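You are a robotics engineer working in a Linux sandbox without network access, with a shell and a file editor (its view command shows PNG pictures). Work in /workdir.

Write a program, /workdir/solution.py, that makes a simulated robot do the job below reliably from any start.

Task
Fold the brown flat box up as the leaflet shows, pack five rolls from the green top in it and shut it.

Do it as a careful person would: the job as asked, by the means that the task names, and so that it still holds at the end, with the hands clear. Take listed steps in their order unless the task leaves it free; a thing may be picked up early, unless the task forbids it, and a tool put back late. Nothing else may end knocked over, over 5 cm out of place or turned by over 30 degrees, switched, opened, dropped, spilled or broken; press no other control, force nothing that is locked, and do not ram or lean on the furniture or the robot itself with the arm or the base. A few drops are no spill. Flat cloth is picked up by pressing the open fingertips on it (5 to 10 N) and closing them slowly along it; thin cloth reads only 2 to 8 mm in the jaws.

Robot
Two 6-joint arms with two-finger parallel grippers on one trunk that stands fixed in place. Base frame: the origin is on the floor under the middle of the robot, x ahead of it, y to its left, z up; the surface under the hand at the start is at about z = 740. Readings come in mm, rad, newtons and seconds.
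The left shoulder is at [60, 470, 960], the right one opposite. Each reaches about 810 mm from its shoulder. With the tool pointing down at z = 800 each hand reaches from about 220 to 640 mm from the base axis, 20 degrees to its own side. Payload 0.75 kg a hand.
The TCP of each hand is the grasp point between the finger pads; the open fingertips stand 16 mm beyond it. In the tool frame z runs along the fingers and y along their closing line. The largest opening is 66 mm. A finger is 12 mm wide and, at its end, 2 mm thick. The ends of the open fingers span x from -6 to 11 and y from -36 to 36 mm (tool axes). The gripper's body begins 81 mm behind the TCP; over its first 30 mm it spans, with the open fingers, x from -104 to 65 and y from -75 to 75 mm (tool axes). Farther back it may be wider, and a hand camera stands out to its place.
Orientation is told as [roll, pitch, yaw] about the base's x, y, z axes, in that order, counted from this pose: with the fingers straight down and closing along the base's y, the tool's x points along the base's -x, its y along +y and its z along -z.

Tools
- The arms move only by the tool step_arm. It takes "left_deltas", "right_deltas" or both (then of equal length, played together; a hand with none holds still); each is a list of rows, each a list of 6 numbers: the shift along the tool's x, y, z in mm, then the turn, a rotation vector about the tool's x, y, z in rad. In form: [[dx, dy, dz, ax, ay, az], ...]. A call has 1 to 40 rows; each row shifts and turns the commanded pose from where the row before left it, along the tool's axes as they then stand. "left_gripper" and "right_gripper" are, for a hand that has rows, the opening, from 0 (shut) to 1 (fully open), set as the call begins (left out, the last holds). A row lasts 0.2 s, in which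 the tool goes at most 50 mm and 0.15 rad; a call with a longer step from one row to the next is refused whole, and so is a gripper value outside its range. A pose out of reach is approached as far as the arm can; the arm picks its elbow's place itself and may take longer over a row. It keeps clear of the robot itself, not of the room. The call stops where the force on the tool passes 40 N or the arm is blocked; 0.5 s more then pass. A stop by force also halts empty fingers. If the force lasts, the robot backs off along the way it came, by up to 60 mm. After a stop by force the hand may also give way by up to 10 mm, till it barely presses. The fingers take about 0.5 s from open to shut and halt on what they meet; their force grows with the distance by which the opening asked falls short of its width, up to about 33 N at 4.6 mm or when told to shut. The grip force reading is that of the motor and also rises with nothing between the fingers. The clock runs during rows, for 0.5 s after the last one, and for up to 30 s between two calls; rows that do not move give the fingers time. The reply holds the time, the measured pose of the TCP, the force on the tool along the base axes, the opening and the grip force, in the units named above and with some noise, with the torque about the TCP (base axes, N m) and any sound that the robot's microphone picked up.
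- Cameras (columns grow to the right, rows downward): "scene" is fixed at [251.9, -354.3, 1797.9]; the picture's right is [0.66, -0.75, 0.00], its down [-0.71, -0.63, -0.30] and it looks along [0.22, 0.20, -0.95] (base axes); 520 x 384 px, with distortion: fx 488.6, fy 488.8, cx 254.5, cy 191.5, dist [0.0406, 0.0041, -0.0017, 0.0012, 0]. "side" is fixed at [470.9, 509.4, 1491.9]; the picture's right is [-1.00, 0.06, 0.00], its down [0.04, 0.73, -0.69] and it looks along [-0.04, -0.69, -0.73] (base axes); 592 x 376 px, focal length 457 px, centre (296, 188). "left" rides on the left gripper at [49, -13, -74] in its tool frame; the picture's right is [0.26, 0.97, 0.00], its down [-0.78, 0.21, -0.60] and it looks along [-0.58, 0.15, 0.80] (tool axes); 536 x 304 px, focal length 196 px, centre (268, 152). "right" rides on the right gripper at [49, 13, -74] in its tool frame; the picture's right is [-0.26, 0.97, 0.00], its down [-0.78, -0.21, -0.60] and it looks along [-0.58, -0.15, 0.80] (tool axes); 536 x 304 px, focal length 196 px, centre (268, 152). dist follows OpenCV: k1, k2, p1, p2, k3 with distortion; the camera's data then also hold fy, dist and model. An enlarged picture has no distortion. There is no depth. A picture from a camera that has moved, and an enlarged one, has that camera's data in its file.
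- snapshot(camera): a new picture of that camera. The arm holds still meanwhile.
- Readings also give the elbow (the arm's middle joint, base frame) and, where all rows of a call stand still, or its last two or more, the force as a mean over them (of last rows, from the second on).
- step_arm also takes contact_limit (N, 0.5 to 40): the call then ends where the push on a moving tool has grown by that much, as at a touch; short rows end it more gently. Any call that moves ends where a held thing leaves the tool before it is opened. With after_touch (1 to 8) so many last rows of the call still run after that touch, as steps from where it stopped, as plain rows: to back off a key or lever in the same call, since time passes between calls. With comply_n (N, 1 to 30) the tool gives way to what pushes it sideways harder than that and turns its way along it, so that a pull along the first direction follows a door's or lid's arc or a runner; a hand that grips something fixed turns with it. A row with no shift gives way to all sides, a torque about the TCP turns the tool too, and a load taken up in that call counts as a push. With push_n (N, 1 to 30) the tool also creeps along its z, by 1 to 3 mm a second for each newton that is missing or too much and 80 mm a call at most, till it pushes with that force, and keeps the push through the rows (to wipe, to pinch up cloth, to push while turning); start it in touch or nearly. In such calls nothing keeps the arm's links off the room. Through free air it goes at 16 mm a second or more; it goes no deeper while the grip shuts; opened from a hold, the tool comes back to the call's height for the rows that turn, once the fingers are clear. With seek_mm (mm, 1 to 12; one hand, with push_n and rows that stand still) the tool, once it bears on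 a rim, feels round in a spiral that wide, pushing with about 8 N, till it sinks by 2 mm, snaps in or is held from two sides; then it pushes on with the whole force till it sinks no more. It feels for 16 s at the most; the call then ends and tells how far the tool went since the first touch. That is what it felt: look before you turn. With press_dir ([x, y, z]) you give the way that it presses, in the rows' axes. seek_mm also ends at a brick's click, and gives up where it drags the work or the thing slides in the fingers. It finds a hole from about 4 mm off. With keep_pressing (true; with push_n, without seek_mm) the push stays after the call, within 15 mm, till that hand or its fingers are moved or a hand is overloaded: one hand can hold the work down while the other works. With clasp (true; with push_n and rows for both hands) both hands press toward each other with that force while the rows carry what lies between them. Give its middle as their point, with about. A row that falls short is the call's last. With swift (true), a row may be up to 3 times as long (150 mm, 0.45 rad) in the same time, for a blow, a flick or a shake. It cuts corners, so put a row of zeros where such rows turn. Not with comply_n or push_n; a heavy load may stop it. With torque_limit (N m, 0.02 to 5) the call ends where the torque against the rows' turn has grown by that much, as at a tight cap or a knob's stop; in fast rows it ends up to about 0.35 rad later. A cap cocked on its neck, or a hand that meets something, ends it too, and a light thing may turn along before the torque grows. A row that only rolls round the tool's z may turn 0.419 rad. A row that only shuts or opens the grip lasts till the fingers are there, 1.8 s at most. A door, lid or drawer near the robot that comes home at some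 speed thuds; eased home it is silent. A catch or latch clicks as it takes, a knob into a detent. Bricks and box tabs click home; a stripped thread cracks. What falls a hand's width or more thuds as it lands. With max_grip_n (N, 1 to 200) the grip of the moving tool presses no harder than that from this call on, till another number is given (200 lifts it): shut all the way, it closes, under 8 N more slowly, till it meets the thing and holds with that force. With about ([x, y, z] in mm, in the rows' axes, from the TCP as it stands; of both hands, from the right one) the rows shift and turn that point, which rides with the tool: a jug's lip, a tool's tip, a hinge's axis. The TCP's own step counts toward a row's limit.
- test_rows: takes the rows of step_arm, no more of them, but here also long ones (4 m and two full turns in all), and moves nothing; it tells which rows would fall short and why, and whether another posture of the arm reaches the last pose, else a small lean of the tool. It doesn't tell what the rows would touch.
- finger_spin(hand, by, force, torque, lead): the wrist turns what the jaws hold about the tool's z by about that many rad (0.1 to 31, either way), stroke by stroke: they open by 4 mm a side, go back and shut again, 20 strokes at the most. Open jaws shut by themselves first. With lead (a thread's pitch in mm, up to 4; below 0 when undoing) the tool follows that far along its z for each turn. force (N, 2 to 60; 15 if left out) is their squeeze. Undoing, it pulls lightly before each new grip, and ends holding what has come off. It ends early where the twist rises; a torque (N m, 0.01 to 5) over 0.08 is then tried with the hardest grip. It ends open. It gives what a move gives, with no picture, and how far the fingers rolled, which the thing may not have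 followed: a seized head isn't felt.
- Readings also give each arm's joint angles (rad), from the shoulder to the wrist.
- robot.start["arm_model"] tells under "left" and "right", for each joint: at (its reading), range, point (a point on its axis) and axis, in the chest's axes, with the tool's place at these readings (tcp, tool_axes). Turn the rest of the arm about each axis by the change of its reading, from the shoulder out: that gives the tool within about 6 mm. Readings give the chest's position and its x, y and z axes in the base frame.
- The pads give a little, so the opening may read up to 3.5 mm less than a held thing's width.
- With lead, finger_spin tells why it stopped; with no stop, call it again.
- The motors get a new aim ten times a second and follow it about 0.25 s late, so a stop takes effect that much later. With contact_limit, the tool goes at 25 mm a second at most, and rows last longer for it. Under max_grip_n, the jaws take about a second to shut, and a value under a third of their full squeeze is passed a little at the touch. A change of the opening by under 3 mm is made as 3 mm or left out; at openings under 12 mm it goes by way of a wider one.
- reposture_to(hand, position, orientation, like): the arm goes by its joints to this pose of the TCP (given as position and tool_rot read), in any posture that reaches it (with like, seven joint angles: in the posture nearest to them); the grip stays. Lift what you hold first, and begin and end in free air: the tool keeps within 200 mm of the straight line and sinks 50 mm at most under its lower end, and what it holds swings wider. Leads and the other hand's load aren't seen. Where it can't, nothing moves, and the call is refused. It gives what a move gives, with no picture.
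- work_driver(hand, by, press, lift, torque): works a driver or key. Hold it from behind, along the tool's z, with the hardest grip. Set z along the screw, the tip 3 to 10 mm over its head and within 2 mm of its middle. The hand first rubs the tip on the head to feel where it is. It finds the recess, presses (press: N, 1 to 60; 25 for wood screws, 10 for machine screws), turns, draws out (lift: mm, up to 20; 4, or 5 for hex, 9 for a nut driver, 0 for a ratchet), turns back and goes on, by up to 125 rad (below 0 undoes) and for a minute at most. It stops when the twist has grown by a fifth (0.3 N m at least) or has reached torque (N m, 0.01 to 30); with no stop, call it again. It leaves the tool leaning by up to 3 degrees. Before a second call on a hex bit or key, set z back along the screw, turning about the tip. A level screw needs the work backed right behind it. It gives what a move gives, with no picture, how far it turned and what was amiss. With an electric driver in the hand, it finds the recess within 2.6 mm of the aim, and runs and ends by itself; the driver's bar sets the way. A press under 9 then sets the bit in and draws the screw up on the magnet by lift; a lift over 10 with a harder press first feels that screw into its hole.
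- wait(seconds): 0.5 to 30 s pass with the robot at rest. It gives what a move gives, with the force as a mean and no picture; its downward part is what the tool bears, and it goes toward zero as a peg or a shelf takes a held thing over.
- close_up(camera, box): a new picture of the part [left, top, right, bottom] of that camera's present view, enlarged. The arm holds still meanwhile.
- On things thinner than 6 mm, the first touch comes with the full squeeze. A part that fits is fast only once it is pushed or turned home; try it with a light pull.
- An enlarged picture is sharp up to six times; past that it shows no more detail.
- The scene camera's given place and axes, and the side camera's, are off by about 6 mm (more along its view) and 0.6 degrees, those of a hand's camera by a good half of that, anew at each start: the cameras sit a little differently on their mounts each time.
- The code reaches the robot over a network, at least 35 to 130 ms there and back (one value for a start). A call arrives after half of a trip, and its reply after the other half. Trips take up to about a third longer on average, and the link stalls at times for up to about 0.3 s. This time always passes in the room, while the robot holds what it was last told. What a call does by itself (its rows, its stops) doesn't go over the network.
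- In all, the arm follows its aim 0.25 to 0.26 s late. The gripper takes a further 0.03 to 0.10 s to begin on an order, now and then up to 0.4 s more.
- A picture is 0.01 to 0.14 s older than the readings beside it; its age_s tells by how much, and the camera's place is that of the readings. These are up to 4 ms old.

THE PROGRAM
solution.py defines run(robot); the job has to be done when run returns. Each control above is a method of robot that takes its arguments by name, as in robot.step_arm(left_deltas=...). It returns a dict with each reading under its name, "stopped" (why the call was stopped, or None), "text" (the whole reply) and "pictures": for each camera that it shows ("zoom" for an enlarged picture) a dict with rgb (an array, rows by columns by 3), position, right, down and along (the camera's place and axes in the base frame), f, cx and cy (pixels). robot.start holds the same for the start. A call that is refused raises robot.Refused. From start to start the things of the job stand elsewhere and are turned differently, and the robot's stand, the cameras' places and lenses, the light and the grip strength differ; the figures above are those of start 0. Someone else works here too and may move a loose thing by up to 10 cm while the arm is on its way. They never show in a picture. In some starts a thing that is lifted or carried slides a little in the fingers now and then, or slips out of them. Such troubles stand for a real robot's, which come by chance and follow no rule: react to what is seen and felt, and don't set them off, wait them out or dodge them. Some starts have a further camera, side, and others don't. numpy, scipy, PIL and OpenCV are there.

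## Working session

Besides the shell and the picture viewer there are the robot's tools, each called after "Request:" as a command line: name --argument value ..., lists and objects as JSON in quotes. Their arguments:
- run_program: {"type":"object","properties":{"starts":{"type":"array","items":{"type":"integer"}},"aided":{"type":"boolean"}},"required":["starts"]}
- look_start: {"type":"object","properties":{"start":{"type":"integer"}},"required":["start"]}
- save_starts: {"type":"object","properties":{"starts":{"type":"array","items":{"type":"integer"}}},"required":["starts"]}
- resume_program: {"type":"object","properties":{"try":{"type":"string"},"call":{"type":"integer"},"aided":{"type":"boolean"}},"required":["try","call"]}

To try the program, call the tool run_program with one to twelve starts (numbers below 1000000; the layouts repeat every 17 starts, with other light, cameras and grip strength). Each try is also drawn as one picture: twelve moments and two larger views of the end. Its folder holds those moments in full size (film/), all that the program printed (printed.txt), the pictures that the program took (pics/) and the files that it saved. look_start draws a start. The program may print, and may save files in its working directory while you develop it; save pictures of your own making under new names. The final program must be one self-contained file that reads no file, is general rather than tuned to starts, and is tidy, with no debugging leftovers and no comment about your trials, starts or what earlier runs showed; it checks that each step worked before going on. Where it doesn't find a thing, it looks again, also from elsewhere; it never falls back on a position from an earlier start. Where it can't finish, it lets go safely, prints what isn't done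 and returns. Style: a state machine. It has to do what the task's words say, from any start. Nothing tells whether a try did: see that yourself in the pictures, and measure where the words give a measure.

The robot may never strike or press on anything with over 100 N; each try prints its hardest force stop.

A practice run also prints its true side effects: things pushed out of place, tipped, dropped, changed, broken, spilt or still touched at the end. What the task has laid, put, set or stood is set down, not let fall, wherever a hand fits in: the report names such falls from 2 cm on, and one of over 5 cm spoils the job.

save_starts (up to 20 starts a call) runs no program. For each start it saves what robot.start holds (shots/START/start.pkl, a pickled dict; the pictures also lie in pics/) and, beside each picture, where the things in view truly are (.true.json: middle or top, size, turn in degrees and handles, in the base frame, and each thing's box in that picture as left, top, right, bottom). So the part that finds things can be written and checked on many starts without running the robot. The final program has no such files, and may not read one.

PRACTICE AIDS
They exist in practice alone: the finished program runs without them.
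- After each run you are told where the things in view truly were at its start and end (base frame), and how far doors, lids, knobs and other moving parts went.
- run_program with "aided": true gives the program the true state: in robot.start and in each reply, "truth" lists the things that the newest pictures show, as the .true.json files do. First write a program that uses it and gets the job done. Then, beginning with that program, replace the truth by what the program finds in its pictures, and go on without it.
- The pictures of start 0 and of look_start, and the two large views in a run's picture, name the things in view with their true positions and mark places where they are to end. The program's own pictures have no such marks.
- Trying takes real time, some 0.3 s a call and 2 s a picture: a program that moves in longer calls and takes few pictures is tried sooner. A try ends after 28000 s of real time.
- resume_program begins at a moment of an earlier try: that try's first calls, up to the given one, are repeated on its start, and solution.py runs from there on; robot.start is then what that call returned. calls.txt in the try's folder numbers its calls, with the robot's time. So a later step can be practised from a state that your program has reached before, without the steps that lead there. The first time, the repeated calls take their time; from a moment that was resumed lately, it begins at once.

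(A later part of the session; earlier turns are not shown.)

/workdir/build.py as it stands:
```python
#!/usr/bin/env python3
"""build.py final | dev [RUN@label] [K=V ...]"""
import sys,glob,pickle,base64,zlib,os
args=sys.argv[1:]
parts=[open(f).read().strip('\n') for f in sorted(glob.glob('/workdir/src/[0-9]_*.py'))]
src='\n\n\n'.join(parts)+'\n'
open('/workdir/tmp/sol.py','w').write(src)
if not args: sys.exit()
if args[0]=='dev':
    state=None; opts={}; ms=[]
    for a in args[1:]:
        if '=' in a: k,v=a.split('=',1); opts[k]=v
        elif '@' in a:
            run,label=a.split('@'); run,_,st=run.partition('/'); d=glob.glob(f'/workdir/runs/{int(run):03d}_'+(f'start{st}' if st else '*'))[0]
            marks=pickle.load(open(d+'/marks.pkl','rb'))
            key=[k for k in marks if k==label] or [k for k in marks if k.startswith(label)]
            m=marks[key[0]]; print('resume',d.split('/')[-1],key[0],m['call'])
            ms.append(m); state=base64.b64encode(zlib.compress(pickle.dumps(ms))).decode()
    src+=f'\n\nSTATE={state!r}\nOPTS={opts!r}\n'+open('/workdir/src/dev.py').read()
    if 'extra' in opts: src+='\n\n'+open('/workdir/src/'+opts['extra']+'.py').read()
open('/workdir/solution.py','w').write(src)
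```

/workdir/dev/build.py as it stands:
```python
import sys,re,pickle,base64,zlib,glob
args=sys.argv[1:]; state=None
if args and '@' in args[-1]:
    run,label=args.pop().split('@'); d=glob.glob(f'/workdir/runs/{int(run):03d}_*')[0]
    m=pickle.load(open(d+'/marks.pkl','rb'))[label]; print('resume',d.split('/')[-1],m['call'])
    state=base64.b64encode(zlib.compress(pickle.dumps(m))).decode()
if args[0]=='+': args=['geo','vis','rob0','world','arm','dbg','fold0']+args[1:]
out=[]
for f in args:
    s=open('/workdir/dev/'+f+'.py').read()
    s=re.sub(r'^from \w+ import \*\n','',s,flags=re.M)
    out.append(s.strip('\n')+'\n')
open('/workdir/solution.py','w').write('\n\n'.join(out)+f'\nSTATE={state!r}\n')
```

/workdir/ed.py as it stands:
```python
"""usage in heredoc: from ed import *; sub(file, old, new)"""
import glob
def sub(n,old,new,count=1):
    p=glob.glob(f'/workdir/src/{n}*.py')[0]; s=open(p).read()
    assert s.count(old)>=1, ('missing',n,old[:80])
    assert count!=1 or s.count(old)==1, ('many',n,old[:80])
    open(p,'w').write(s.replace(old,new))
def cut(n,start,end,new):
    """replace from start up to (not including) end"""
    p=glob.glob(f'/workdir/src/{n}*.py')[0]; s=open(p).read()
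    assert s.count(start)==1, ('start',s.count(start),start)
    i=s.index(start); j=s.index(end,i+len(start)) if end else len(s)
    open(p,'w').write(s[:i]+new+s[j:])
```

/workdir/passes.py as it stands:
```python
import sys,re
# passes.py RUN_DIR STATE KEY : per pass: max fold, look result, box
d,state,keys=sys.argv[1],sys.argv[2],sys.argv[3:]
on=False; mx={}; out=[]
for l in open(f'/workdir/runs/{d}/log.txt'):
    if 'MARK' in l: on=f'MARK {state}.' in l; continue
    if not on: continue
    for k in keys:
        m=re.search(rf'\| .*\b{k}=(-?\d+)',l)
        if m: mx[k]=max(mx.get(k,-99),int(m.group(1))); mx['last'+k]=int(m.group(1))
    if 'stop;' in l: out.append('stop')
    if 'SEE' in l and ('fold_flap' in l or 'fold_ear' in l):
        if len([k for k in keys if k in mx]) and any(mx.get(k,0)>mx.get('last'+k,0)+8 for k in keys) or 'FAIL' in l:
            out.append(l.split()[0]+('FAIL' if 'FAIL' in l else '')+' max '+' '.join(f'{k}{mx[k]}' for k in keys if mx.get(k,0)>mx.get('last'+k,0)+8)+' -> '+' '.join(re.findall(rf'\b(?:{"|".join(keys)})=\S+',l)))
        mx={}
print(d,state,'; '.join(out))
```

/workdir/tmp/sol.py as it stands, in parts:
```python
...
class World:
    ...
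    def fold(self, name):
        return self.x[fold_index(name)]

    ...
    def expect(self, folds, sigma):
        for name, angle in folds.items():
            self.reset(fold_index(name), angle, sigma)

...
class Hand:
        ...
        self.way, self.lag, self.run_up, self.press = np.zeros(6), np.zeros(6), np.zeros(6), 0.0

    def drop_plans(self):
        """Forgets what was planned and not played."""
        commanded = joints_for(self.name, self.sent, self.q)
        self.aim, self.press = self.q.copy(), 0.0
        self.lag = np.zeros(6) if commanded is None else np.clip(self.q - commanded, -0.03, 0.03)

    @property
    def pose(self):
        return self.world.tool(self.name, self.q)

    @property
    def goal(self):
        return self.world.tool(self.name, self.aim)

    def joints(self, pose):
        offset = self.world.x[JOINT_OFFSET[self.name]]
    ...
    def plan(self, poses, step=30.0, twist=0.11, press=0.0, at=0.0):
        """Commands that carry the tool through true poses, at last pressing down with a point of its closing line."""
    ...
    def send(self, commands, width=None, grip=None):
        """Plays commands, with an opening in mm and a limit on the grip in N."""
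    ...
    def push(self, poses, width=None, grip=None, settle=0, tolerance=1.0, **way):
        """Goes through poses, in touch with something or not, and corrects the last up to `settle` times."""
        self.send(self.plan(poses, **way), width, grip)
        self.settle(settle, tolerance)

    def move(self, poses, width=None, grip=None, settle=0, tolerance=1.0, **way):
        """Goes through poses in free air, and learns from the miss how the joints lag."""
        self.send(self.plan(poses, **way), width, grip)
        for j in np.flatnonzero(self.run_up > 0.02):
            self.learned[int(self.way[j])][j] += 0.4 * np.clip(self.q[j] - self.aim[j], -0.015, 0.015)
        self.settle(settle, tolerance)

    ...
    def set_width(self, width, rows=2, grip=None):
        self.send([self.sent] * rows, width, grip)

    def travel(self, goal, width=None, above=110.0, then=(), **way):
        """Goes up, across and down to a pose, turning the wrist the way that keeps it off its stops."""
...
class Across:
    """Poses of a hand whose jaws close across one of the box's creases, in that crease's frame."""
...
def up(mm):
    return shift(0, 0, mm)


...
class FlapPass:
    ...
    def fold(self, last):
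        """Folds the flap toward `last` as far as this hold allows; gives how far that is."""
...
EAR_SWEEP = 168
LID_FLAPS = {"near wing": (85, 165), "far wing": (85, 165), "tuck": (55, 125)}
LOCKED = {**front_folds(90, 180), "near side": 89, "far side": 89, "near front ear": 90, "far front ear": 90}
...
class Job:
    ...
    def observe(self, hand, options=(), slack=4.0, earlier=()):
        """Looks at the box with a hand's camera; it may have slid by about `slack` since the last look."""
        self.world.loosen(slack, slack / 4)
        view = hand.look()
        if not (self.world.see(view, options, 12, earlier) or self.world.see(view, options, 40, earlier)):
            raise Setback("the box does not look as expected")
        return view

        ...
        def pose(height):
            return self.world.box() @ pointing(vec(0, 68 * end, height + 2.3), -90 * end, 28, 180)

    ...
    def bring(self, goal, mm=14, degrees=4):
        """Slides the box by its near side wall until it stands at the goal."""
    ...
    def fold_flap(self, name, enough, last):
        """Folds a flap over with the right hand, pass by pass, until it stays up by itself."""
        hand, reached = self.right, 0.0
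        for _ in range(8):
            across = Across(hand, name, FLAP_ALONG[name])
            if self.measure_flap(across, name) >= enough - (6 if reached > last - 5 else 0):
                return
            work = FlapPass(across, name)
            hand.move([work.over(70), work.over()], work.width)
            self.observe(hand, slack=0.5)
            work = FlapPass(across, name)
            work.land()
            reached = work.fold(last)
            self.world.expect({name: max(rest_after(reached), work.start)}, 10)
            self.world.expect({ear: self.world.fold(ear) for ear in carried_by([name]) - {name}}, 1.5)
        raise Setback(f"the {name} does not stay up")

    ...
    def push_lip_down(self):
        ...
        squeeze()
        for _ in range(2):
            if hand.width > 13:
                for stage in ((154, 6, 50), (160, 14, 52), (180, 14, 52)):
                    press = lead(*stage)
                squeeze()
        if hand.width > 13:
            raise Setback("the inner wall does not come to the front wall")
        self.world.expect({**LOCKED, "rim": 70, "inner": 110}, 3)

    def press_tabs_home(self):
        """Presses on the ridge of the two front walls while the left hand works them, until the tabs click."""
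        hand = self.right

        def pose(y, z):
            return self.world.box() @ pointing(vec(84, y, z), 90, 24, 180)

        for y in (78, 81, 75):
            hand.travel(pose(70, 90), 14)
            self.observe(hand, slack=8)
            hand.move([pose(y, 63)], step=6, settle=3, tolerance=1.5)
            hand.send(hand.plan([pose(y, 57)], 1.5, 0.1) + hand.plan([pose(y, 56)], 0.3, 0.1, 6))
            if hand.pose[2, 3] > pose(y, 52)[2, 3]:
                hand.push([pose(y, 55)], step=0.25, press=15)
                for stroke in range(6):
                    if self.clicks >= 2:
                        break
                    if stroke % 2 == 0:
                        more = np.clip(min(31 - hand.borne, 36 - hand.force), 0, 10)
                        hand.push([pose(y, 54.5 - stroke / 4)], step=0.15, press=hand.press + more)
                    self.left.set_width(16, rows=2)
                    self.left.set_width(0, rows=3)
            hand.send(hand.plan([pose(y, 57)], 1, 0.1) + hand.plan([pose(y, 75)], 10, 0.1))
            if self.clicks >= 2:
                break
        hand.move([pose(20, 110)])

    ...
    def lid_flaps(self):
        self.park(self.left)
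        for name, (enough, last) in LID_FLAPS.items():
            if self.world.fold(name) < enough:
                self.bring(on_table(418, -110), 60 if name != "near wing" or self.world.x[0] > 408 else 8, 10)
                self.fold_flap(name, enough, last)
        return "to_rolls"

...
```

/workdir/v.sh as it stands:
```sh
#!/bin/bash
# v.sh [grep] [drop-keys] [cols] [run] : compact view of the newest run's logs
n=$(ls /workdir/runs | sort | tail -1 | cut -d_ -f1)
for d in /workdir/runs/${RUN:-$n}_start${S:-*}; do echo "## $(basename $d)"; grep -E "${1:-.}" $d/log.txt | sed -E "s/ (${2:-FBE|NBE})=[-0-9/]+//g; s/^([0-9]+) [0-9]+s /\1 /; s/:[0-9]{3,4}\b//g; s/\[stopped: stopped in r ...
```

```bash
cd /workdir; RUN=096 ./v.sh . "FBE|NBE|NFE|FFE|NS|FS" 170 | head -60; RUN=095 ./v.sh . "FBE|NBE|NFE|FFE|NS|FS" 170 | head -60
```

```text
## 096_start13
start keys ['stopped', 'text', 't', 'left_position', 'left_tool_rot']
=== MARK lip_over.392 real 0
393 roll_lip_over L15 tip -31,225,48 miss 4,0,5 w4 g0 F-4,3,4 | front=43 inner=14 rim=14 box 402 -84 -1 
394 unpin R6 tip -0,-65,99 miss 0,1,1 w46 g0 F2,2,-7 | front=43 inner=14 rim=14 box 401 -84 -1 
395 hold_side R6 tip -115,-24,75 miss 0,1,0 w49 g0 F8,9,-6 | front=43 inner=14 rim=14 box 401 -84 -1 
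396 hold_side R3 tip -116,-25,31 miss -0,0,1 w49 g0 F2,1,5 | front=43 inner=14 rim=14 box 401 -84 -1 
397 hold_side R1 tip -117,-25,29 miss -2,-0,-1 w49 g0 F-3,-4,4 | front=43 inner=14 rim=14 box 401 -84 -1 
398 hold_side R3 tip -106,-25,30 miss -2,0,0 w2 g21 F-8,-6,5 | front=42 inner=14 rim=14 box 402 -83 -1 
399 hold_side R3 tip -106,-25,30 miss -1,0,1 w2 g21 F-4,-3,15 | front=42 inner=14 rim=14 box 402 -84 -1 
400 roll_lip_over L2 tip -33,208,22 miss 2,1,2 w4 g0 F-5,6,5 | front=42 inner=14 rim=14 box 402 -84 -1 
401 roll_lip_over L1 tip -33,208,18 miss 2,1,-2 w4 g0 F-5,3,7 | front=42 inner=14 rim=14 box 402 -84 -1 
402 roll_lip_over L13 tip -34,153,49 miss 1,4,-2 w4 g0 F1,1,-6 | front=42 inner=14 rim=14 box 402 -84 -1 
403 fold_to L22 tip -33,82,77 miss 2,4,-5 w3 g0 F-8,9,3 | front=85 inner=14 rim=16 box 403 -83 -1 
404 fold_to L1 tip -34,79,80 miss 1,1,-2 w3 g0 F0,1,-7 | front=86 inner=14 rim=16 box 403 -83 -1 
405 fold_to L8 tip -31,77,60 miss 4,1,2 w50 g0 F-8,11,8 | front=90 inner=29 rim=33 box 403 -84 -1 
406 fold_to L1 tip -31,77,60 miss 4,1,2 w50 g0 F-4,8,8 | front=90 inner=29 rim=34 box 403 -84 -1 
407 fold_to L3 tip -30,73,54 miss 5,1,5 w49 g0 F-11,16,12 | front=91 inner=30 rim=46 box 403 -84 -1 
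408 fold_to L1 tip -30,73,53 miss 5,0,5 w49 g0 F-8,17,14 | front=91 inner=30 rim=48 box 403 -84 -2 
409 let_side_go R1 tip -105,-26,30 miss 0,-1,0 w2 g21 F7,6,-5 | front=91 inner=30 rim=48 box 403 -85 -2 
410 let_side_go R1 tip -105,-26,30 miss 0,-1,0 w30 g0 F6,7,-6 | front=91 inner=30 rim=49 box 403 -85 -2 
411 let_side_go R2 tip -108,-25,79 miss -1,-0,-1 w30 g0 F1,-1,-8 | front=91 inner=30 rim=49 box 403 -85 -2 
412 hold_side R10 tip 111,-29,70 miss -4,-4,-5 w48 g0 F-13,-8,3 | front=91 inner=30 rim=50 box 403 -85 -2 
413 hold_side R3 tip 112,-27,24 miss -3,-2,-6 w48 g0 F-0,0,4 | front=91 inner=30 rim=51 box 403 -85 -2 
414 hold_side R1 tip 116,-27,30 miss 0,-2,0 w48 g0 F-0,1,-6 | front=91 inner=30 rim=51 box 403 -85 -2 
415 hold_side R3 tip 108,-26,34 miss 3,-1,4 w2 g21 F16,8,-0 | front=91 inner=29 rim=54 box 404 -87 -1 
416 let_side_go R1 tip 107,-27,34 miss 2,-2,4 w2 g21 F-14,-10,7 | front=91 inner=29 rim=54 box 403 -87 -1 
417 let_side_go R1 tip 106,-26,30 miss 1,-1,0 w30 g0 F-8,-6,4 | front=91 inner=29 rim=54 box 403 -87 -1 
418 let_side_go R3 tip 108,-26,83 miss 1,-1,3 w30 g0 F0,1,-8 | front=91 inner=29 rim=55 box 403 -87 -1 
419 SEE right roll_lip_over ok box 398 -91 -0.7 err [-5.1 -3.6  0.3] rim=62/55 inner=20/29
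=== MARK lock.419 real 21
420 lead L5 tip -42,70,49 miss 8,4,1 w39 g1 F-3,10,10 | front=91 inner=32 rim=59 box 396 -85 0 
421 lead L3 tip -41,66,48 miss 9,0,10 w36 g0 F-6,15,17 | front=91 inner=43 rim=55 box 396 -88 0 
422 lead L3 tip -50,73,22 miss -0,6,-9 w33 g1 F-4,7,7 | front=89 inner=72 rim=72 box 391 -82 1 
423 lead L3 tip -51,74,19 miss -1,5,-8 w28 g2 F-6,13,8 | front=88 inner=80 rim=73 box 391 -83 1 
424 lead L2 tip -51,75,17 miss -1,3,-6 w20 g2 F-6,14,4 | front=89 inner=92 rim=74 box 391 -86 1 
425 lead L2 tip -48,79,19 miss 2,0,-2 w8 g20 F0,1,4 | front=90 inner=110 rim=70 box 393 -88 0 UP 743 1 
426 squeeze L1 tip -48,78,19 miss 2,0,-1 w16 g4 F-1,1,7 | front=89 inner=105 rim=65 box 392 -85 0 
427 squeeze L3 tip -48,79,18 miss 2,0,-1 w8 g21 F0,1,8 | front=90 inner=113 rim=67 box 392 -89 0 
428 press_tabs_home R8 tip 81,66,85 miss -3,-4,-5 w14 g0 F-10,-10,2 | front=90 inner=113 rim=67 box 392 -89 0 
429 SEE right press_tabs_home ok box 390 -97 0.3 err [-2.2 -7.7  0.3] front=86/90
430 press_tabs_home R5 tip 84,76,59 miss 0,-2,-4 w14 g0 F-0,-1,4 | front=90 inner=113 rim=67 box 392 -89 0 
431 press_tabs_home R1 tip 84,77,59 miss -0,-1,-4 w14 g0 F11,8,-5 | front=90 inner=113 rim=67 box 392 -89 0 
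432 press_tabs_home R1 tip 84,79,65 miss -0,1,2 w14 g0 F6,4,-6 | front=90 inner=113 rim=67 box 392 -89 0 
433 press_tabs_home R1 tip 84,80,65 miss -0,2,2 w14 g0 F17,14,-5 | front=90 inner=113 rim=67 box 392 -89 0 
434 press_tabs_home R8 tip 84,76,56 miss 0,-2,0 w14 g0 F5,6,13 | front=90 inner=113 rim=67 box 392 -89 -1 
435 press_tabs_home R4 tip 84,76,56 miss 0,-2,1 w14 g0 F-3,5,22 | front=90 inner=112 rim=68 box 392 -89 -1 
436 press_tabs_home R4 tip 72,47,8 miss -12,-31,-46 w13 g0 F-3,5,14 | front=90 inner=112 rim=68 box 393 -89 -1 
437 press_tabs_home L2 tip -39,85,17 miss 1,-0,-2 w17 g1 F-3,10,4 | front=90 inner=110 rim=63 box 393 -89 -1 
438 press_tabs_home L3 tip -39,85,17 miss 2,-0,-2 w8 g21 F2,-3,2 | front=90 inner=112 rim=68 box 394 -90 -1 
439 press_tabs_home L2 tip -39,84,17 miss 1,-1,-3 w17 g2 F-1,1,4 | front=90 inner=110 rim=63 box 394 -89 -1 
440 press_tabs_home L3 tip -39,85,17 miss 1,-0,-3 w8 g21 F-5,11,3 | front=90 inner=113 rim=67 box 394 -89 -1 
441 press_tabs_home R4 tip 72,44,3 miss -12,-34,-51 w13 g0 F-6,6,20 | front=90 inner=113 rim=67 box 394 -90 -1 
442 press_tabs_home L2 tip -40,85,16 miss 1,-1,-3 w17 g1 F-0,2,3 | front=90 inner=110 rim=64 box 394 -90 -1 
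443 press_tabs_home L3 tip -40,84,16 miss 1,-1,-3 w8 g21 F-0,2,4 | front=90 inner=115 rim=65 box 394 -90 -1 
444 press_tabs_home L2 tip -40,84,16 miss 0,-1,-3 w17 g1 F-1,2,4 | front=90 inner=111 rim=63 box 394 -90 -1 
445 press_tabs_home L3 tip -40,84,16 miss 0,-1,-3 w8 g21 F-0,-1,5 | front=90 inner=116 rim=64 box 394 -91 -1 
446 press_tabs_home R4 tip 72,43,4 miss -12,-35,-49 w14 g1 F-4,-4,3 | front=90 inner=116 rim=64 box 393 -91 -1 [force 4]
!!! SETBACK lock stopped in row 4 (right hand): the force on the tool passed its limit at 40 N (the readings are from after the stop); the commanded pose is now the measu
SHOT end front=90 inner=116 rim=64 box 393 -91 -1 [[288.0, 211.0, 750.0, 0.0], [355.0, 207.0, 750.0, 0.0], [421.0, 208.0, 750.0, 0.0], [585.0, 210.0, 750.0, 0.0], [521.0,
## 095_start3
start keys ['stopped', 'text', 't', 'left_position', 'left_tool_rot']
=== MARK lip_over.379 real 0
380 roll_lip_over L16 tip -32,227,43 miss 3,2,0 w4 g0 F-4,1,5 | front=44 inner=9 rim=18 box 398 -86 -1 
381 unpin R6 tip 0,-60,98 miss -0,2,-0 w46 g0 F-1,-0,-7 | front=44 inner=9 rim=18 box 398 -87 -1 
382 hold_side R6 tip -115,-24,75 miss 0,1,0 w49 g0 F8,9,-6 | front=44 inner=9 rim=18 box 398 -87 -1 
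383 hold_side R3 tip -116,-25,30 miss -1,-0,-0 w49 g0 F2,1,4 | front=44 inner=9 rim=18 box 398 -87 -1 
384 hold_side R3 tip -106,-24,30 miss -1,1,0 w2 g33 F-8,-8,5 | front=44 inner=9 rim=18 box 399 -85 -1 
385 hold_side R3 tip -105,-26,29 miss -1,-1,-1 w2 g33 F-7,-4,12 | front=44 inner=9 rim=18 box 399 -86 0 
386 roll_lip_over L2 tip -32,210,20 miss 3,2,-0 w4 g0 F-7,6,6 | front=44 inner=9 rim=18 box 399 -85 0 
387 roll_lip_over L1 tip -33,208,19 miss 2,1,-1 w4 g0 F-7,7,6 | front=44 inner=9 rim=18 box 399 -85 0 
388 roll_lip_over L13 tip -34,153,51 miss 1,2,0 w4 g0 F-1,3,-6 | front=44 inner=9 rim=18 box 399 -85 0 
389 fold_to L23 tip -32,82,79 miss 3,4,-3 w4 g0 F-8,12,3 | front=86 inner=9 rim=20 box 400 -85 0 
390 fold_to L1 tip -34,79,81 miss 1,1,-1 w4 g0 F-1,3,-6 | front=87 inner=9 rim=20 box 400 -85 0 
391 fold_to L8 tip -32,77,62 miss 3,1,4 w50 g0 F-9,14,6 | front=90 inner=20 rim=40 box 400 -85 0 
392 fold_to L1 tip -32,77,62 miss 3,0,3 w51 g1 F-6,11,8 | front=90 inner=20 rim=41 box 400 -85 0 
393 fold_to L3 tip -32,73,54 miss 3,0,6 w50 g0 F-9,14,9 | front=91 inner=21 rim=55 box 400 -85 0 
394 fold_to L1 tip -32,72,53 miss 3,-0,4 w50 g0 F-7,11,10 | front=91 inner=21 rim=57 box 400 -85 0 
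395 let_side_go R1 tip -105,-26,29 miss 1,-1,-1 w2 g33 F10,9,-6 | front=91 inner=21 rim=58 box 400 -86 0 
396 let_side_go R1 tip -106,-25,29 miss -0,0,-1 w30 g0 F9,7,-8 | front=91 inner=21 rim=58 box 399 -86 0 
397 let_side_go R2 tip -106,-24,79 miss 1,1,-1 w30 g0 F1,2,-7 | front=91 inner=21 rim=59 box 399 -86 0 
398 hold_side R10 tip 113,-26,71 miss -3,-1,-4 w48 g0 F-15,-9,1 | front=91 inner=21 rim=60 box 399 -86 0 
399 hold_side R3 tip 115,-27,29 miss -1,-2,-1 w48 g0 F1,1,4 | front=91 inner=21 rim=60 box 399 -86 0 
400 hold_side R1 tip 116,-25,29 miss 1,-0,-1 w48 g0 F3,2,4 | front=91 inner=21 rim=60 box 399 -86 0 
401 hold_side R3 tip 107,-28,30 miss 3,-3,1 w2 g34 F18,7,-0 | front=90 inner=19 rim=62 box 401 -89 0 
402 let_side_go R1 tip 106,-29,29 miss 0,-4,-1 w2 g33 F-14,-8,3 | front=91 inner=19 rim=64 box 399 -89 0 
403 let_side_go R1 tip 105,-28,29 miss 0,-3,-1 w30 g0 F-14,-8,2 | front=90 inner=19 rim=64 box 399 -89 0 
404 let_side_go R3 tip 107,-26,81 miss 1,-1,1 w30 g0 F-1,-1,-7 | front=90 inner=19 rim=64 box 399 -89 0 
405 SEE right roll_lip_over ok box 397 -88 -0.7 err [-2.4  0.5 -0.7]
=== MARK lock.405 real 18
406 lead L5 tip -44,69,49 miss 6,3,1 w38 g2 F-5,11,6 | front=90 inner=19 rim=72 box 392 -87 0 
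407 lead L3 tip -44,68,45 miss 6,2,7 w35 g1 F-5,14,12 | front=91 inner=32 rim=72 box 392 -87 0 
408 lead L3 tip -49,70,29 miss 1,3,-2 w31 g2 F-0,1,2 | front=90 inner=38 rim=98 box 391 -87 0 [held 3]
410 lead L1 tip -49,70,27 miss 1,3,-4 w31 g3 F6,-7,9 | front=90 inner=40 rim=98 box 391 -87 0 
411 lead L3 tip -56,74,15 miss -6,5,-12 w28 g2 F-1,4,8 | front=90 inner=57 rim=97 box 388 -84 1 
412 lead L2 tip -54,74,16 miss -4,2,-7 w23 g14 F-7,16,4 | front=89 inner=62 rim=97 box 389 -86 0 
413 lead L2 tip -53,76,20 miss -3,-2,-2 w22 g30 F-6,14,5 | front=89 inner=66 rim=95 box 391 -85 0 UP 743 1 
414 push_lip_down L3 tip -53,77,20 miss -3,-2,-1 w22 g29 F-6,14,6 | front=89 inner=67 rim=94 box 391 -84 0 UP 743 1 
415 lead L3 tip -50,71,15 miss -0,2,-3 w30 g1 F-6,15,5 | front=89 inner=62 rim=95 box 391 -89 -2 
416 lead L3 tip -50,74,16 miss -0,0,-1 w32 g10 F-8,21,6 | front=90 inner=64 rim=95 box 391 -88 -2 
417 lead L3 tip -49,75,23 miss 1,-6,12 w11 g32 F5,-14,2 | front=90 inner=110 rim=70 box 392 -94 -2 UP 745 2 
418 push_lip_down L3 tip -48,75,25 miss 2,-7,14 w10 g32 F7,-18,3 | front=90 inner=110 rim=70 box 392 -94 -2 UP 746 3 
419 push_lip_down L5 tip -55,79,16 miss -5,1,-5 w8 g27 F8,-18,-6 | front=90 inner=110 rim=70 box 387 -89 -1 
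420 work_walls L2 tip -55,79,16 miss -5,1,-5 w15 g4 F6,-17,-6 | front=89 inner=98 rim=74 box 387 -86 -1 
421 work_walls L3 tip -55,79,17 miss -5,1,-4 w8 g31 F6,-14,0 | front=90 inner=110 rim=70 box 387 -89 -1 
422 press_tabs_home R8 tip 86,71,103 miss 2,1,13 w14 g0 F-1,-2,4 | front=90 inner=110 rim=70 box 387 -89 -1 
423 SEE right press_tabs_home ok box 396 -90 -1.1 err [ 8.9 -1.  -0.1] front=87/90 rim=67/70
424 press_tabs_home R5 tip 89,81,75 miss 5,3,12 w14 g0 F-7,-7,3 | front=90 inner=110 rim=70 box 387 -88 -1 
425 press_tabs_home R1 tip 86,79,68 miss 2,1,5 w14 g0 F2,3,4 | front=90 inner=110 rim=70 box 388 -88 -1 
426 press_tabs_home R1 tip 84,78,61 miss -0,-0,-2 w14 g0 F-6,-6,3 | front=90 inner=110 rim=70 box 388 -88 -1 
427 press_tabs_home R1 tip 85,80,74 miss 1,2,11 w14 g0 F4,3,-6 | front=90 inner=110 rim=70 box 388 -88 -1 
428 press_tabs_home R8 tip 85,75,56 miss 1,-3,-0 w14 g0 F1,2,9 | front=90 inner=110 rim=70 box 387 -88 -1 
429 press_tabs_home R4 tip 85,74,56 miss 1,-4,1 w13 g0 F4,9,16 | front=90 inner=110 rim=70 box 387 -88 -1 UP 743 1 
430 press_tabs_home R4 tip 85,73,56 miss 1,-5,2 w13 g0 F5,14,29 | front=90 inner=107 rim=73 box 386 -88 -1 UP 743 1 
431 work_walls L2 tip -55,81,17 miss -5,2,-4 w16 g0 F4,-12,-6 | front=90 inner=97 rim=82 box 386 -89 -1 [heard: click, click]
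432 work_walls L3 tip -55,81,17 miss -5,2,-4 w8 g34 F2,-1,0 | front=90 inner=97 rim=84 box 386 -89 -2 
433 press_tabs_home R5 tip 87,82,93 miss 3,4,18 w14 g0 F-2,-1,-7 | front=90 inner=97 rim=84 box 386 -89 -2 
434 press_tabs_home R3 tip 85,22,126 miss 1,2,16 w14 g0 F16,12,-4 | front=90 inner=97 rim=84 box 386 -89 -2 
435 let_front_go L2 tip -55,81,18 miss -6,2,-3 w34 g0 F2,-5,-5 | front=90 inner=96 rim=83 box 386 -89 -2 
436 let_front_go L3 tip -55,80,78 miss -5,1,-8 w34 g0 F-1,4,-7 | front=90 inner=96 rim=83 box 386 -89 -2 
```

```bash
cd /workdir; python3 - <<'E'
from ed import *
sub(6,'''        self.world.expect({**LOCKED, "rim": 70, "inner": 110}, 3)
''','''        self.world.expect(LOCKED, 0.5)
        self.world.expect({"rim": 70, "inner": 110}, 4)
''')
cut(6,'''        for y in (78, 81, 75):''','''    @property
    def clicks''','''        def on_ridge():
            return hand.pose[2, 3] > pose(80, 51)[2, 3]

        for y in (80, 84, 77):
            hand.travel(pose(70, 90), 14)
            self.observe(hand, slack=8)
            hand.move([pose(y, 63)], step=6, settle=3, tolerance=1.5)
            hand.send(hand.plan([pose(y, 57)], 1.5, 0.1) + hand.plan([pose(y, 56)], 0.3, 0.1, 6))
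            if on_ridge():
                hand.push([pose(y, 55)], step=0.25, press=15)
            for stroke in range(6):
                if on_ridge() and self.clicks < 2 and stroke % 2 == 0:
                    more = np.clip(min(31 - hand.borne, 36 - hand.force), 0, 10)
                    hand.push([pose(y, 54.5 - stroke / 4)], step=0.15, press=hand.press + more)
                if on_ridge() and self.clicks < 2:
                    self.left.set_width(16, rows=2)
                    self.left.set_width(0, rows=3)
            if on_ridge():
                hand.send(hand.plan([pose(y, 57)], 1, 0.1) + hand.plan([pose(y, 75)], 10, 0.1))
            else:
                hand.drop_plans()
                hand.move([up(65) @ hand.pose], step=15)
            if self.clicks >= 2:
                break
        hand.move([pose(20, 110)])

''')
E
for s in 7 5 3 9 12; do echo "# $s"; python3 passes.py 082_start$s lid_flaps NW FW tuck; done 2>&1 | cut -c1-200; ./build.py dev 096/13@lock.419 truth=0 stop=lid_flaps setbacks=0
```

```text
# 7
082_start7 lid_flaps stop; 498 max NW63 -> NW=27/29; 521 max NW153 -> NW=92/82; 542 max FW22 -> FW=10/10; stop; stop; 562 max FW59 -> FW=26/28; 585 max FW88 -> FW=44/43; 607 max FW152 -> FW=82/82; sto
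# 5
082_start5 lid_flaps 489 max NW63 -> NW=29/30; 512 max NW154 -> NW=85/83; 532 max NW166 -> NW=99/94; 552 max FW22 -> FW=9/11; stop; 572 max FW65 -> FW=35/34; 595 max FW155 -> FW=84/84; 614 max FW165 -
# 3
082_start3 lid_flaps stop; 457 max NW61 -> NW=27/28; 482 max NW158 -> NW=94/85; 503 max FW22 -> FW=8/6; stop; 523 max FW64 -> FW=29/30; 546 max FW108 -> FW=55/55; 567 max FW168 -> FW=94/93; 586 max tu
# 9
082_start9 lid_flaps stop; 487 max NW60 -> NW=25/27; stop; 508 max NW72 -> NW=26/26; 532 max NW157 -> NW=87/85; 552 max FW21 -> FW=8/8; stop; 572 max FW62 -> FW=28/29; 595 max FW60 -> FW=30/31; 618 ma
# 12
082_start12 lid_flaps 506 max NW22 -> NW=3/4; 524 max NW64 -> NW=29/30; 548 max NW127 -> NW=69/69; 567 max NW167 -> NW=91/91; 587 max FW23 -> FW=10/12; 605 max FW61 -> FW=29/29; 628 max FW96 -> FW=44/
resume 096_start13 lock.419 419
```

Request:
resume_program --try "096_start13" --call 419 --aided true

```text
start 13: the program ran to its end; ended at 717 s after 29 calls; force stops 0; side effects: none; picture: runs/097_start13/film.png
truly, at the start (base frame, mm): brown flat box middle [479.0, -197.0, 741.0], turned 167.0 degrees; roll middle [503.0, 81.0, 750.0], turned 87.0 degrees; brown flat box inside top [478.0, -199.0, 743.0], turned 167.0 degrees; roll middle [321.0, 63.0, 750.0], turned -100.0 degrees; roll middle [521.0, 210.0, 750.0], turned 50.0 degrees; roll middle [374.0, 164.0, 750.0], turned -63.0 degrees; roll middle [406.0, 54.0, 750.0], turned 21.0 degrees; brown flat box right side middle [349.0, -168.0, 741.0], turned to 0.0 degrees (shut 90.0, open 0.0); brown flat box right front ear middle [372.0, -63.0, 741.0], turned to -0.0 degrees (shut 90.0, open 0.0); brown flat box front wall middle [502.0, -92.0, 741.0], turned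 to -0.0 degrees (shut 90.0, open 0.0); brown flat box wall top middle [509.0, -63.0, 741.0], turned to -0.0 degrees (shut 90.0, open 0.0); brown flat box inner wall middle [515.0, -34.0, 741.0], turned to -0.0 degrees (shut 90.0, open 0.0); brown flat box right back ear middle [325.0, -273.0, 741.0], turned to 0.0 degrees (shut 90.0, open 0.0); brown flat box back wall middle [455.0, -303.0, 741.0], turned to -0.0 degrees (shut 90.0, open 0.0); brown flat box left side middle [609.0, -227.0, 741.0], turned to 0.0 degrees (shut 90.0, open 0.0); brown flat box left front ear middle [632.0, -122.0, 741.0], turned to -0.0 degrees (shut 90.0, open 0.0)
truly, at the end (base frame, mm): brown flat box middle [386.0, -90.0, 741.0], turned 177.0 degrees; roll middle [288.0, 211.0, 750.0], turned -68.0 degrees; brown flat box inside top [386.0, -92.0, 743.0], turned 177.0 degrees; roll middle [355.0, 207.0, 750.0], turned 122.0 degrees; roll middle [421.0, 208.0, 750.0], turned -79.0 degrees; roll middle [585.0, 210.0, 750.0], turned 46.0 degrees; roll middle [521.0, 210.0, 750.0], turned 50.0 degrees; brown flat box wall top middle [389.0, -12.0, 795.0], turned to 86.5 degrees (shut 90.0, open 0.0); brown flat box left side middle [492.0, -95.0, 768.0], turned to 89.1 degrees (shut 90.0, open 0.0); brown flat box front wall middle [389.0, -8.0, 768.0], turned to 89.5 degrees (shut 90.0, open 0.0); brown flat box inner wall middle [389.0, -16.0, 769.0], turned to 92.7 degrees (shut 90.0, open 0.0); brown flat box right front ear middle [312.0, -8.0, 768.0], turned to 89.6 degrees (shut 90.0, open 0.0); brown flat box left front ear middle [467.0, -15.0, 768.0], turned to 89.6 degrees (shut 90.0, open 0.0); brown flat box left back ear middle [460.0, -172.0, 768.0], turned to 89.4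 degrees (shut 90.0, open 0.0); brown flat box right side middle [279.0, -85.0, 768.0], turned to 89.1 degrees (shut 90.0, open 0.0); brown flat box back wall middle [381.0, -198.0, 742.0], turned to 0.0 degrees (shut 90.0, open 0.0)
truly, parts that move: brown flat box right side turns from 90 (shut) to 0 (open) degrees: 0 at the start, 0 to 92 on the way, 89.1 at the end; brown flat box right front ear turns from 90 (shut) to 0 (open) degrees: -0 at the start, -0 to 111.5 on the way, 89.6 at the end; brown flat box front wall turns from 90 (shut) to 0 (open) degrees: -0 at the start, -0 to 91.3 on the way, 89.5 at the end; brown flat box wall top turns from 90 (shut) to 0 (open) degrees: -0 at the start, -0 to 87.9 on the way, 86.5 at the end; brown flat box inner wall turns from 90 (shut) to 0 (open) degrees: -0 at the start, -0 to 111.5 on the way, 92.7 at the end; brown flat box right back ear turns from 90 (shut) to 0 (open) degrees: 0 at the start, 0 to 87.9 on the way, 87.3 at the end; brown flat box back wall turns from 90 (shut) to 0 (open) degrees: -0 at the start, -0 to 0.2 on the way, 0 at the end; brown flat box left side turns from 90 (shut) to 0 (open) degrees: 0 at the start, 0 to 92 on the way, 89.1 at the end
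```

```bash
cd /workdir; ./v.sh . "FBE|NBE|NFE|FFE|NS|FS" 150 | tail -n +10 | head -50
```

```text
427 lead L2 tip -52,80,16 miss -2,2,-6 w8 g20 F-3,10,4 | front=90 inner=110 rim=70 box 389 -87 0 
428 squeeze L1 tip -52,80,15 miss -2,2,-5 w16 g2 F-4,11,7 | front=89 inner=105 rim=67 box 388 -84 0 
429 squeeze L1 tip -52,79,15 miss -2,1,-4 w16 g3 F6,-13,-5 | front=89 inner=104 rim=67 box 388 -85 0 
430 squeeze L3 tip -52,80,15 miss -2,2,-4 w8 g21 F-0,2,1 | front=90 inner=111 rim=69 box 388 -88 0 
431 press_tabs_home R8 tip 87,72,100 miss 3,2,10 w14 g0 F0,0,4 | front=90 inner=111 rim=69 box 388 -88 -1 
432 SEE right press_tabs_home ok box 399 -92 0.3 err [11.1 -4.1  1.3] 
433 press_tabs_home R5 tip 89,81,72 miss 5,1,9 w14 g0 F-15,-13,3 | front=90 inner=111 rim=69 box 388 -88 -1 UP 743 0 
434 press_tabs_home R1 tip 87,84,69 miss 3,4,6 w14 g0 F-2,-2,4 | front=90 inner=111 rim=69 box 388 -88 -1 UP 743 0 
435 press_tabs_home R1 tip 86,82,75 miss 2,2,12 w14 g0 F10,8,-5 | front=90 inner=111 rim=69 box 388 -88 -1 UP 743 0 
436 press_tabs_home R1 tip 84,81,69 miss -0,1,6 w14 g0 F-4,-4,3 | front=90 inner=111 rim=69 box 388 -88 -1 UP 743 0 
437 press_tabs_home R8 tip 88,78,59 miss 4,-2,3 w14 g0 F1,1,12 | front=90 inner=112 rim=68 box 387 -89 -1 UP 743 1 
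438 press_tabs_home R4 tip 87,77,59 miss 3,-3,4 w13 g0 F-5,2,17 | front=90 inner=111 rim=69 box 387 -89 -1 UP 743 1 
439 press_tabs_home R4 tip 87,76,58 miss 3,-4,4 w13 g0 F2,13,30 | front=90 inner=109 rim=71 box 386 -89 -2 UP 743 1 
440 press_tabs_home L2 tip -52,81,18 miss -2,0,-2 w16 g0 F3,-5,-4 | front=91 inner=94 rim=85 box 386 -92 -2 [heard: click, click]
441 press_tabs_home L3 tip -52,81,18 miss -2,0,-2 w9 g21 F3,-6,-0 | front=90 inner=93 rim=88 box 385 -90 -3 
442 press_tabs_home R5 tip 87,84,92 miss 3,4,17 w14 g0 F1,1,-7 | front=90 inner=93 rim=88 box 385 -90 -3 
443 press_tabs_home R3 tip 88,22,127 miss 4,2,17 w14 g0 F16,11,-3 | front=90 inner=93 rim=88 box 386 -90 -3 
444 let_front_go L2 tip -52,80,18 miss -2,-0,-1 w34 g0 F3,-8,-4 | front=90 inner=93 rim=86 box 386 -90 -3 
445 let_front_go L3 tip -57,82,73 miss -8,1,-11 w34 g0 F-1,1,-7 | front=90 inner=93 rim=86 box 386 -90 -3 
446 look_at_front L8 tip -50,122,120 miss -5,-2,-4 w66 g0 F9,-15,-4 | front=90 inner=93 rim=86 box 386 -90 -3 
447 SEE left look_at_front ok box 380 -91 -2.4 err [-6.2 -1.3  0.6] front=90/90 rim=81/86 inner=98/93
=== MARK lid_flaps.447 real 20
SHOT end front=90 inner=93 rim=86 box 386 -90 -3 [[288.0, 211.0, 750.0, 0.0], [355.0, 207.0, 750.0, 0.0], [421.0, 208.0, 750.0, 0.0], [585.0, 210.0, 7
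END real 20 offsets [ 1.4  0.7 -1.2 -2.9  2.3 -2.2] [ 1.1 -0.   0.5 -3.6  0.5  2.2]
```

```bash
cd /workdir; python3 - <<'E'
from ed import *
sub(6,'''"near wing": (85, 165), "far wing": (85, 165)''','''"near wing": (93, 165), "far wing": (93, 165)''')
sub(6,'''            if self.world.fold(name) < enough:
                self.bring(on''','''            if self.world.fold(name) < enough - 6:
                self.bring(on''')
sub(6,'''        for _ in range(8):
            across = Across(hand, name, FLAP''','''        for _ in range(10):
            across = Across(hand, name, FLAP''')
E
./build.py; python3 mock.py 1 2 7 2>&1 | tail -8; ./build.py dev truth=0 setbacks=5
```

```text
1 calls 649; 2 calls 634; 7 calls 630; 
set_down:1678 joint jump 0.77 in 1
```

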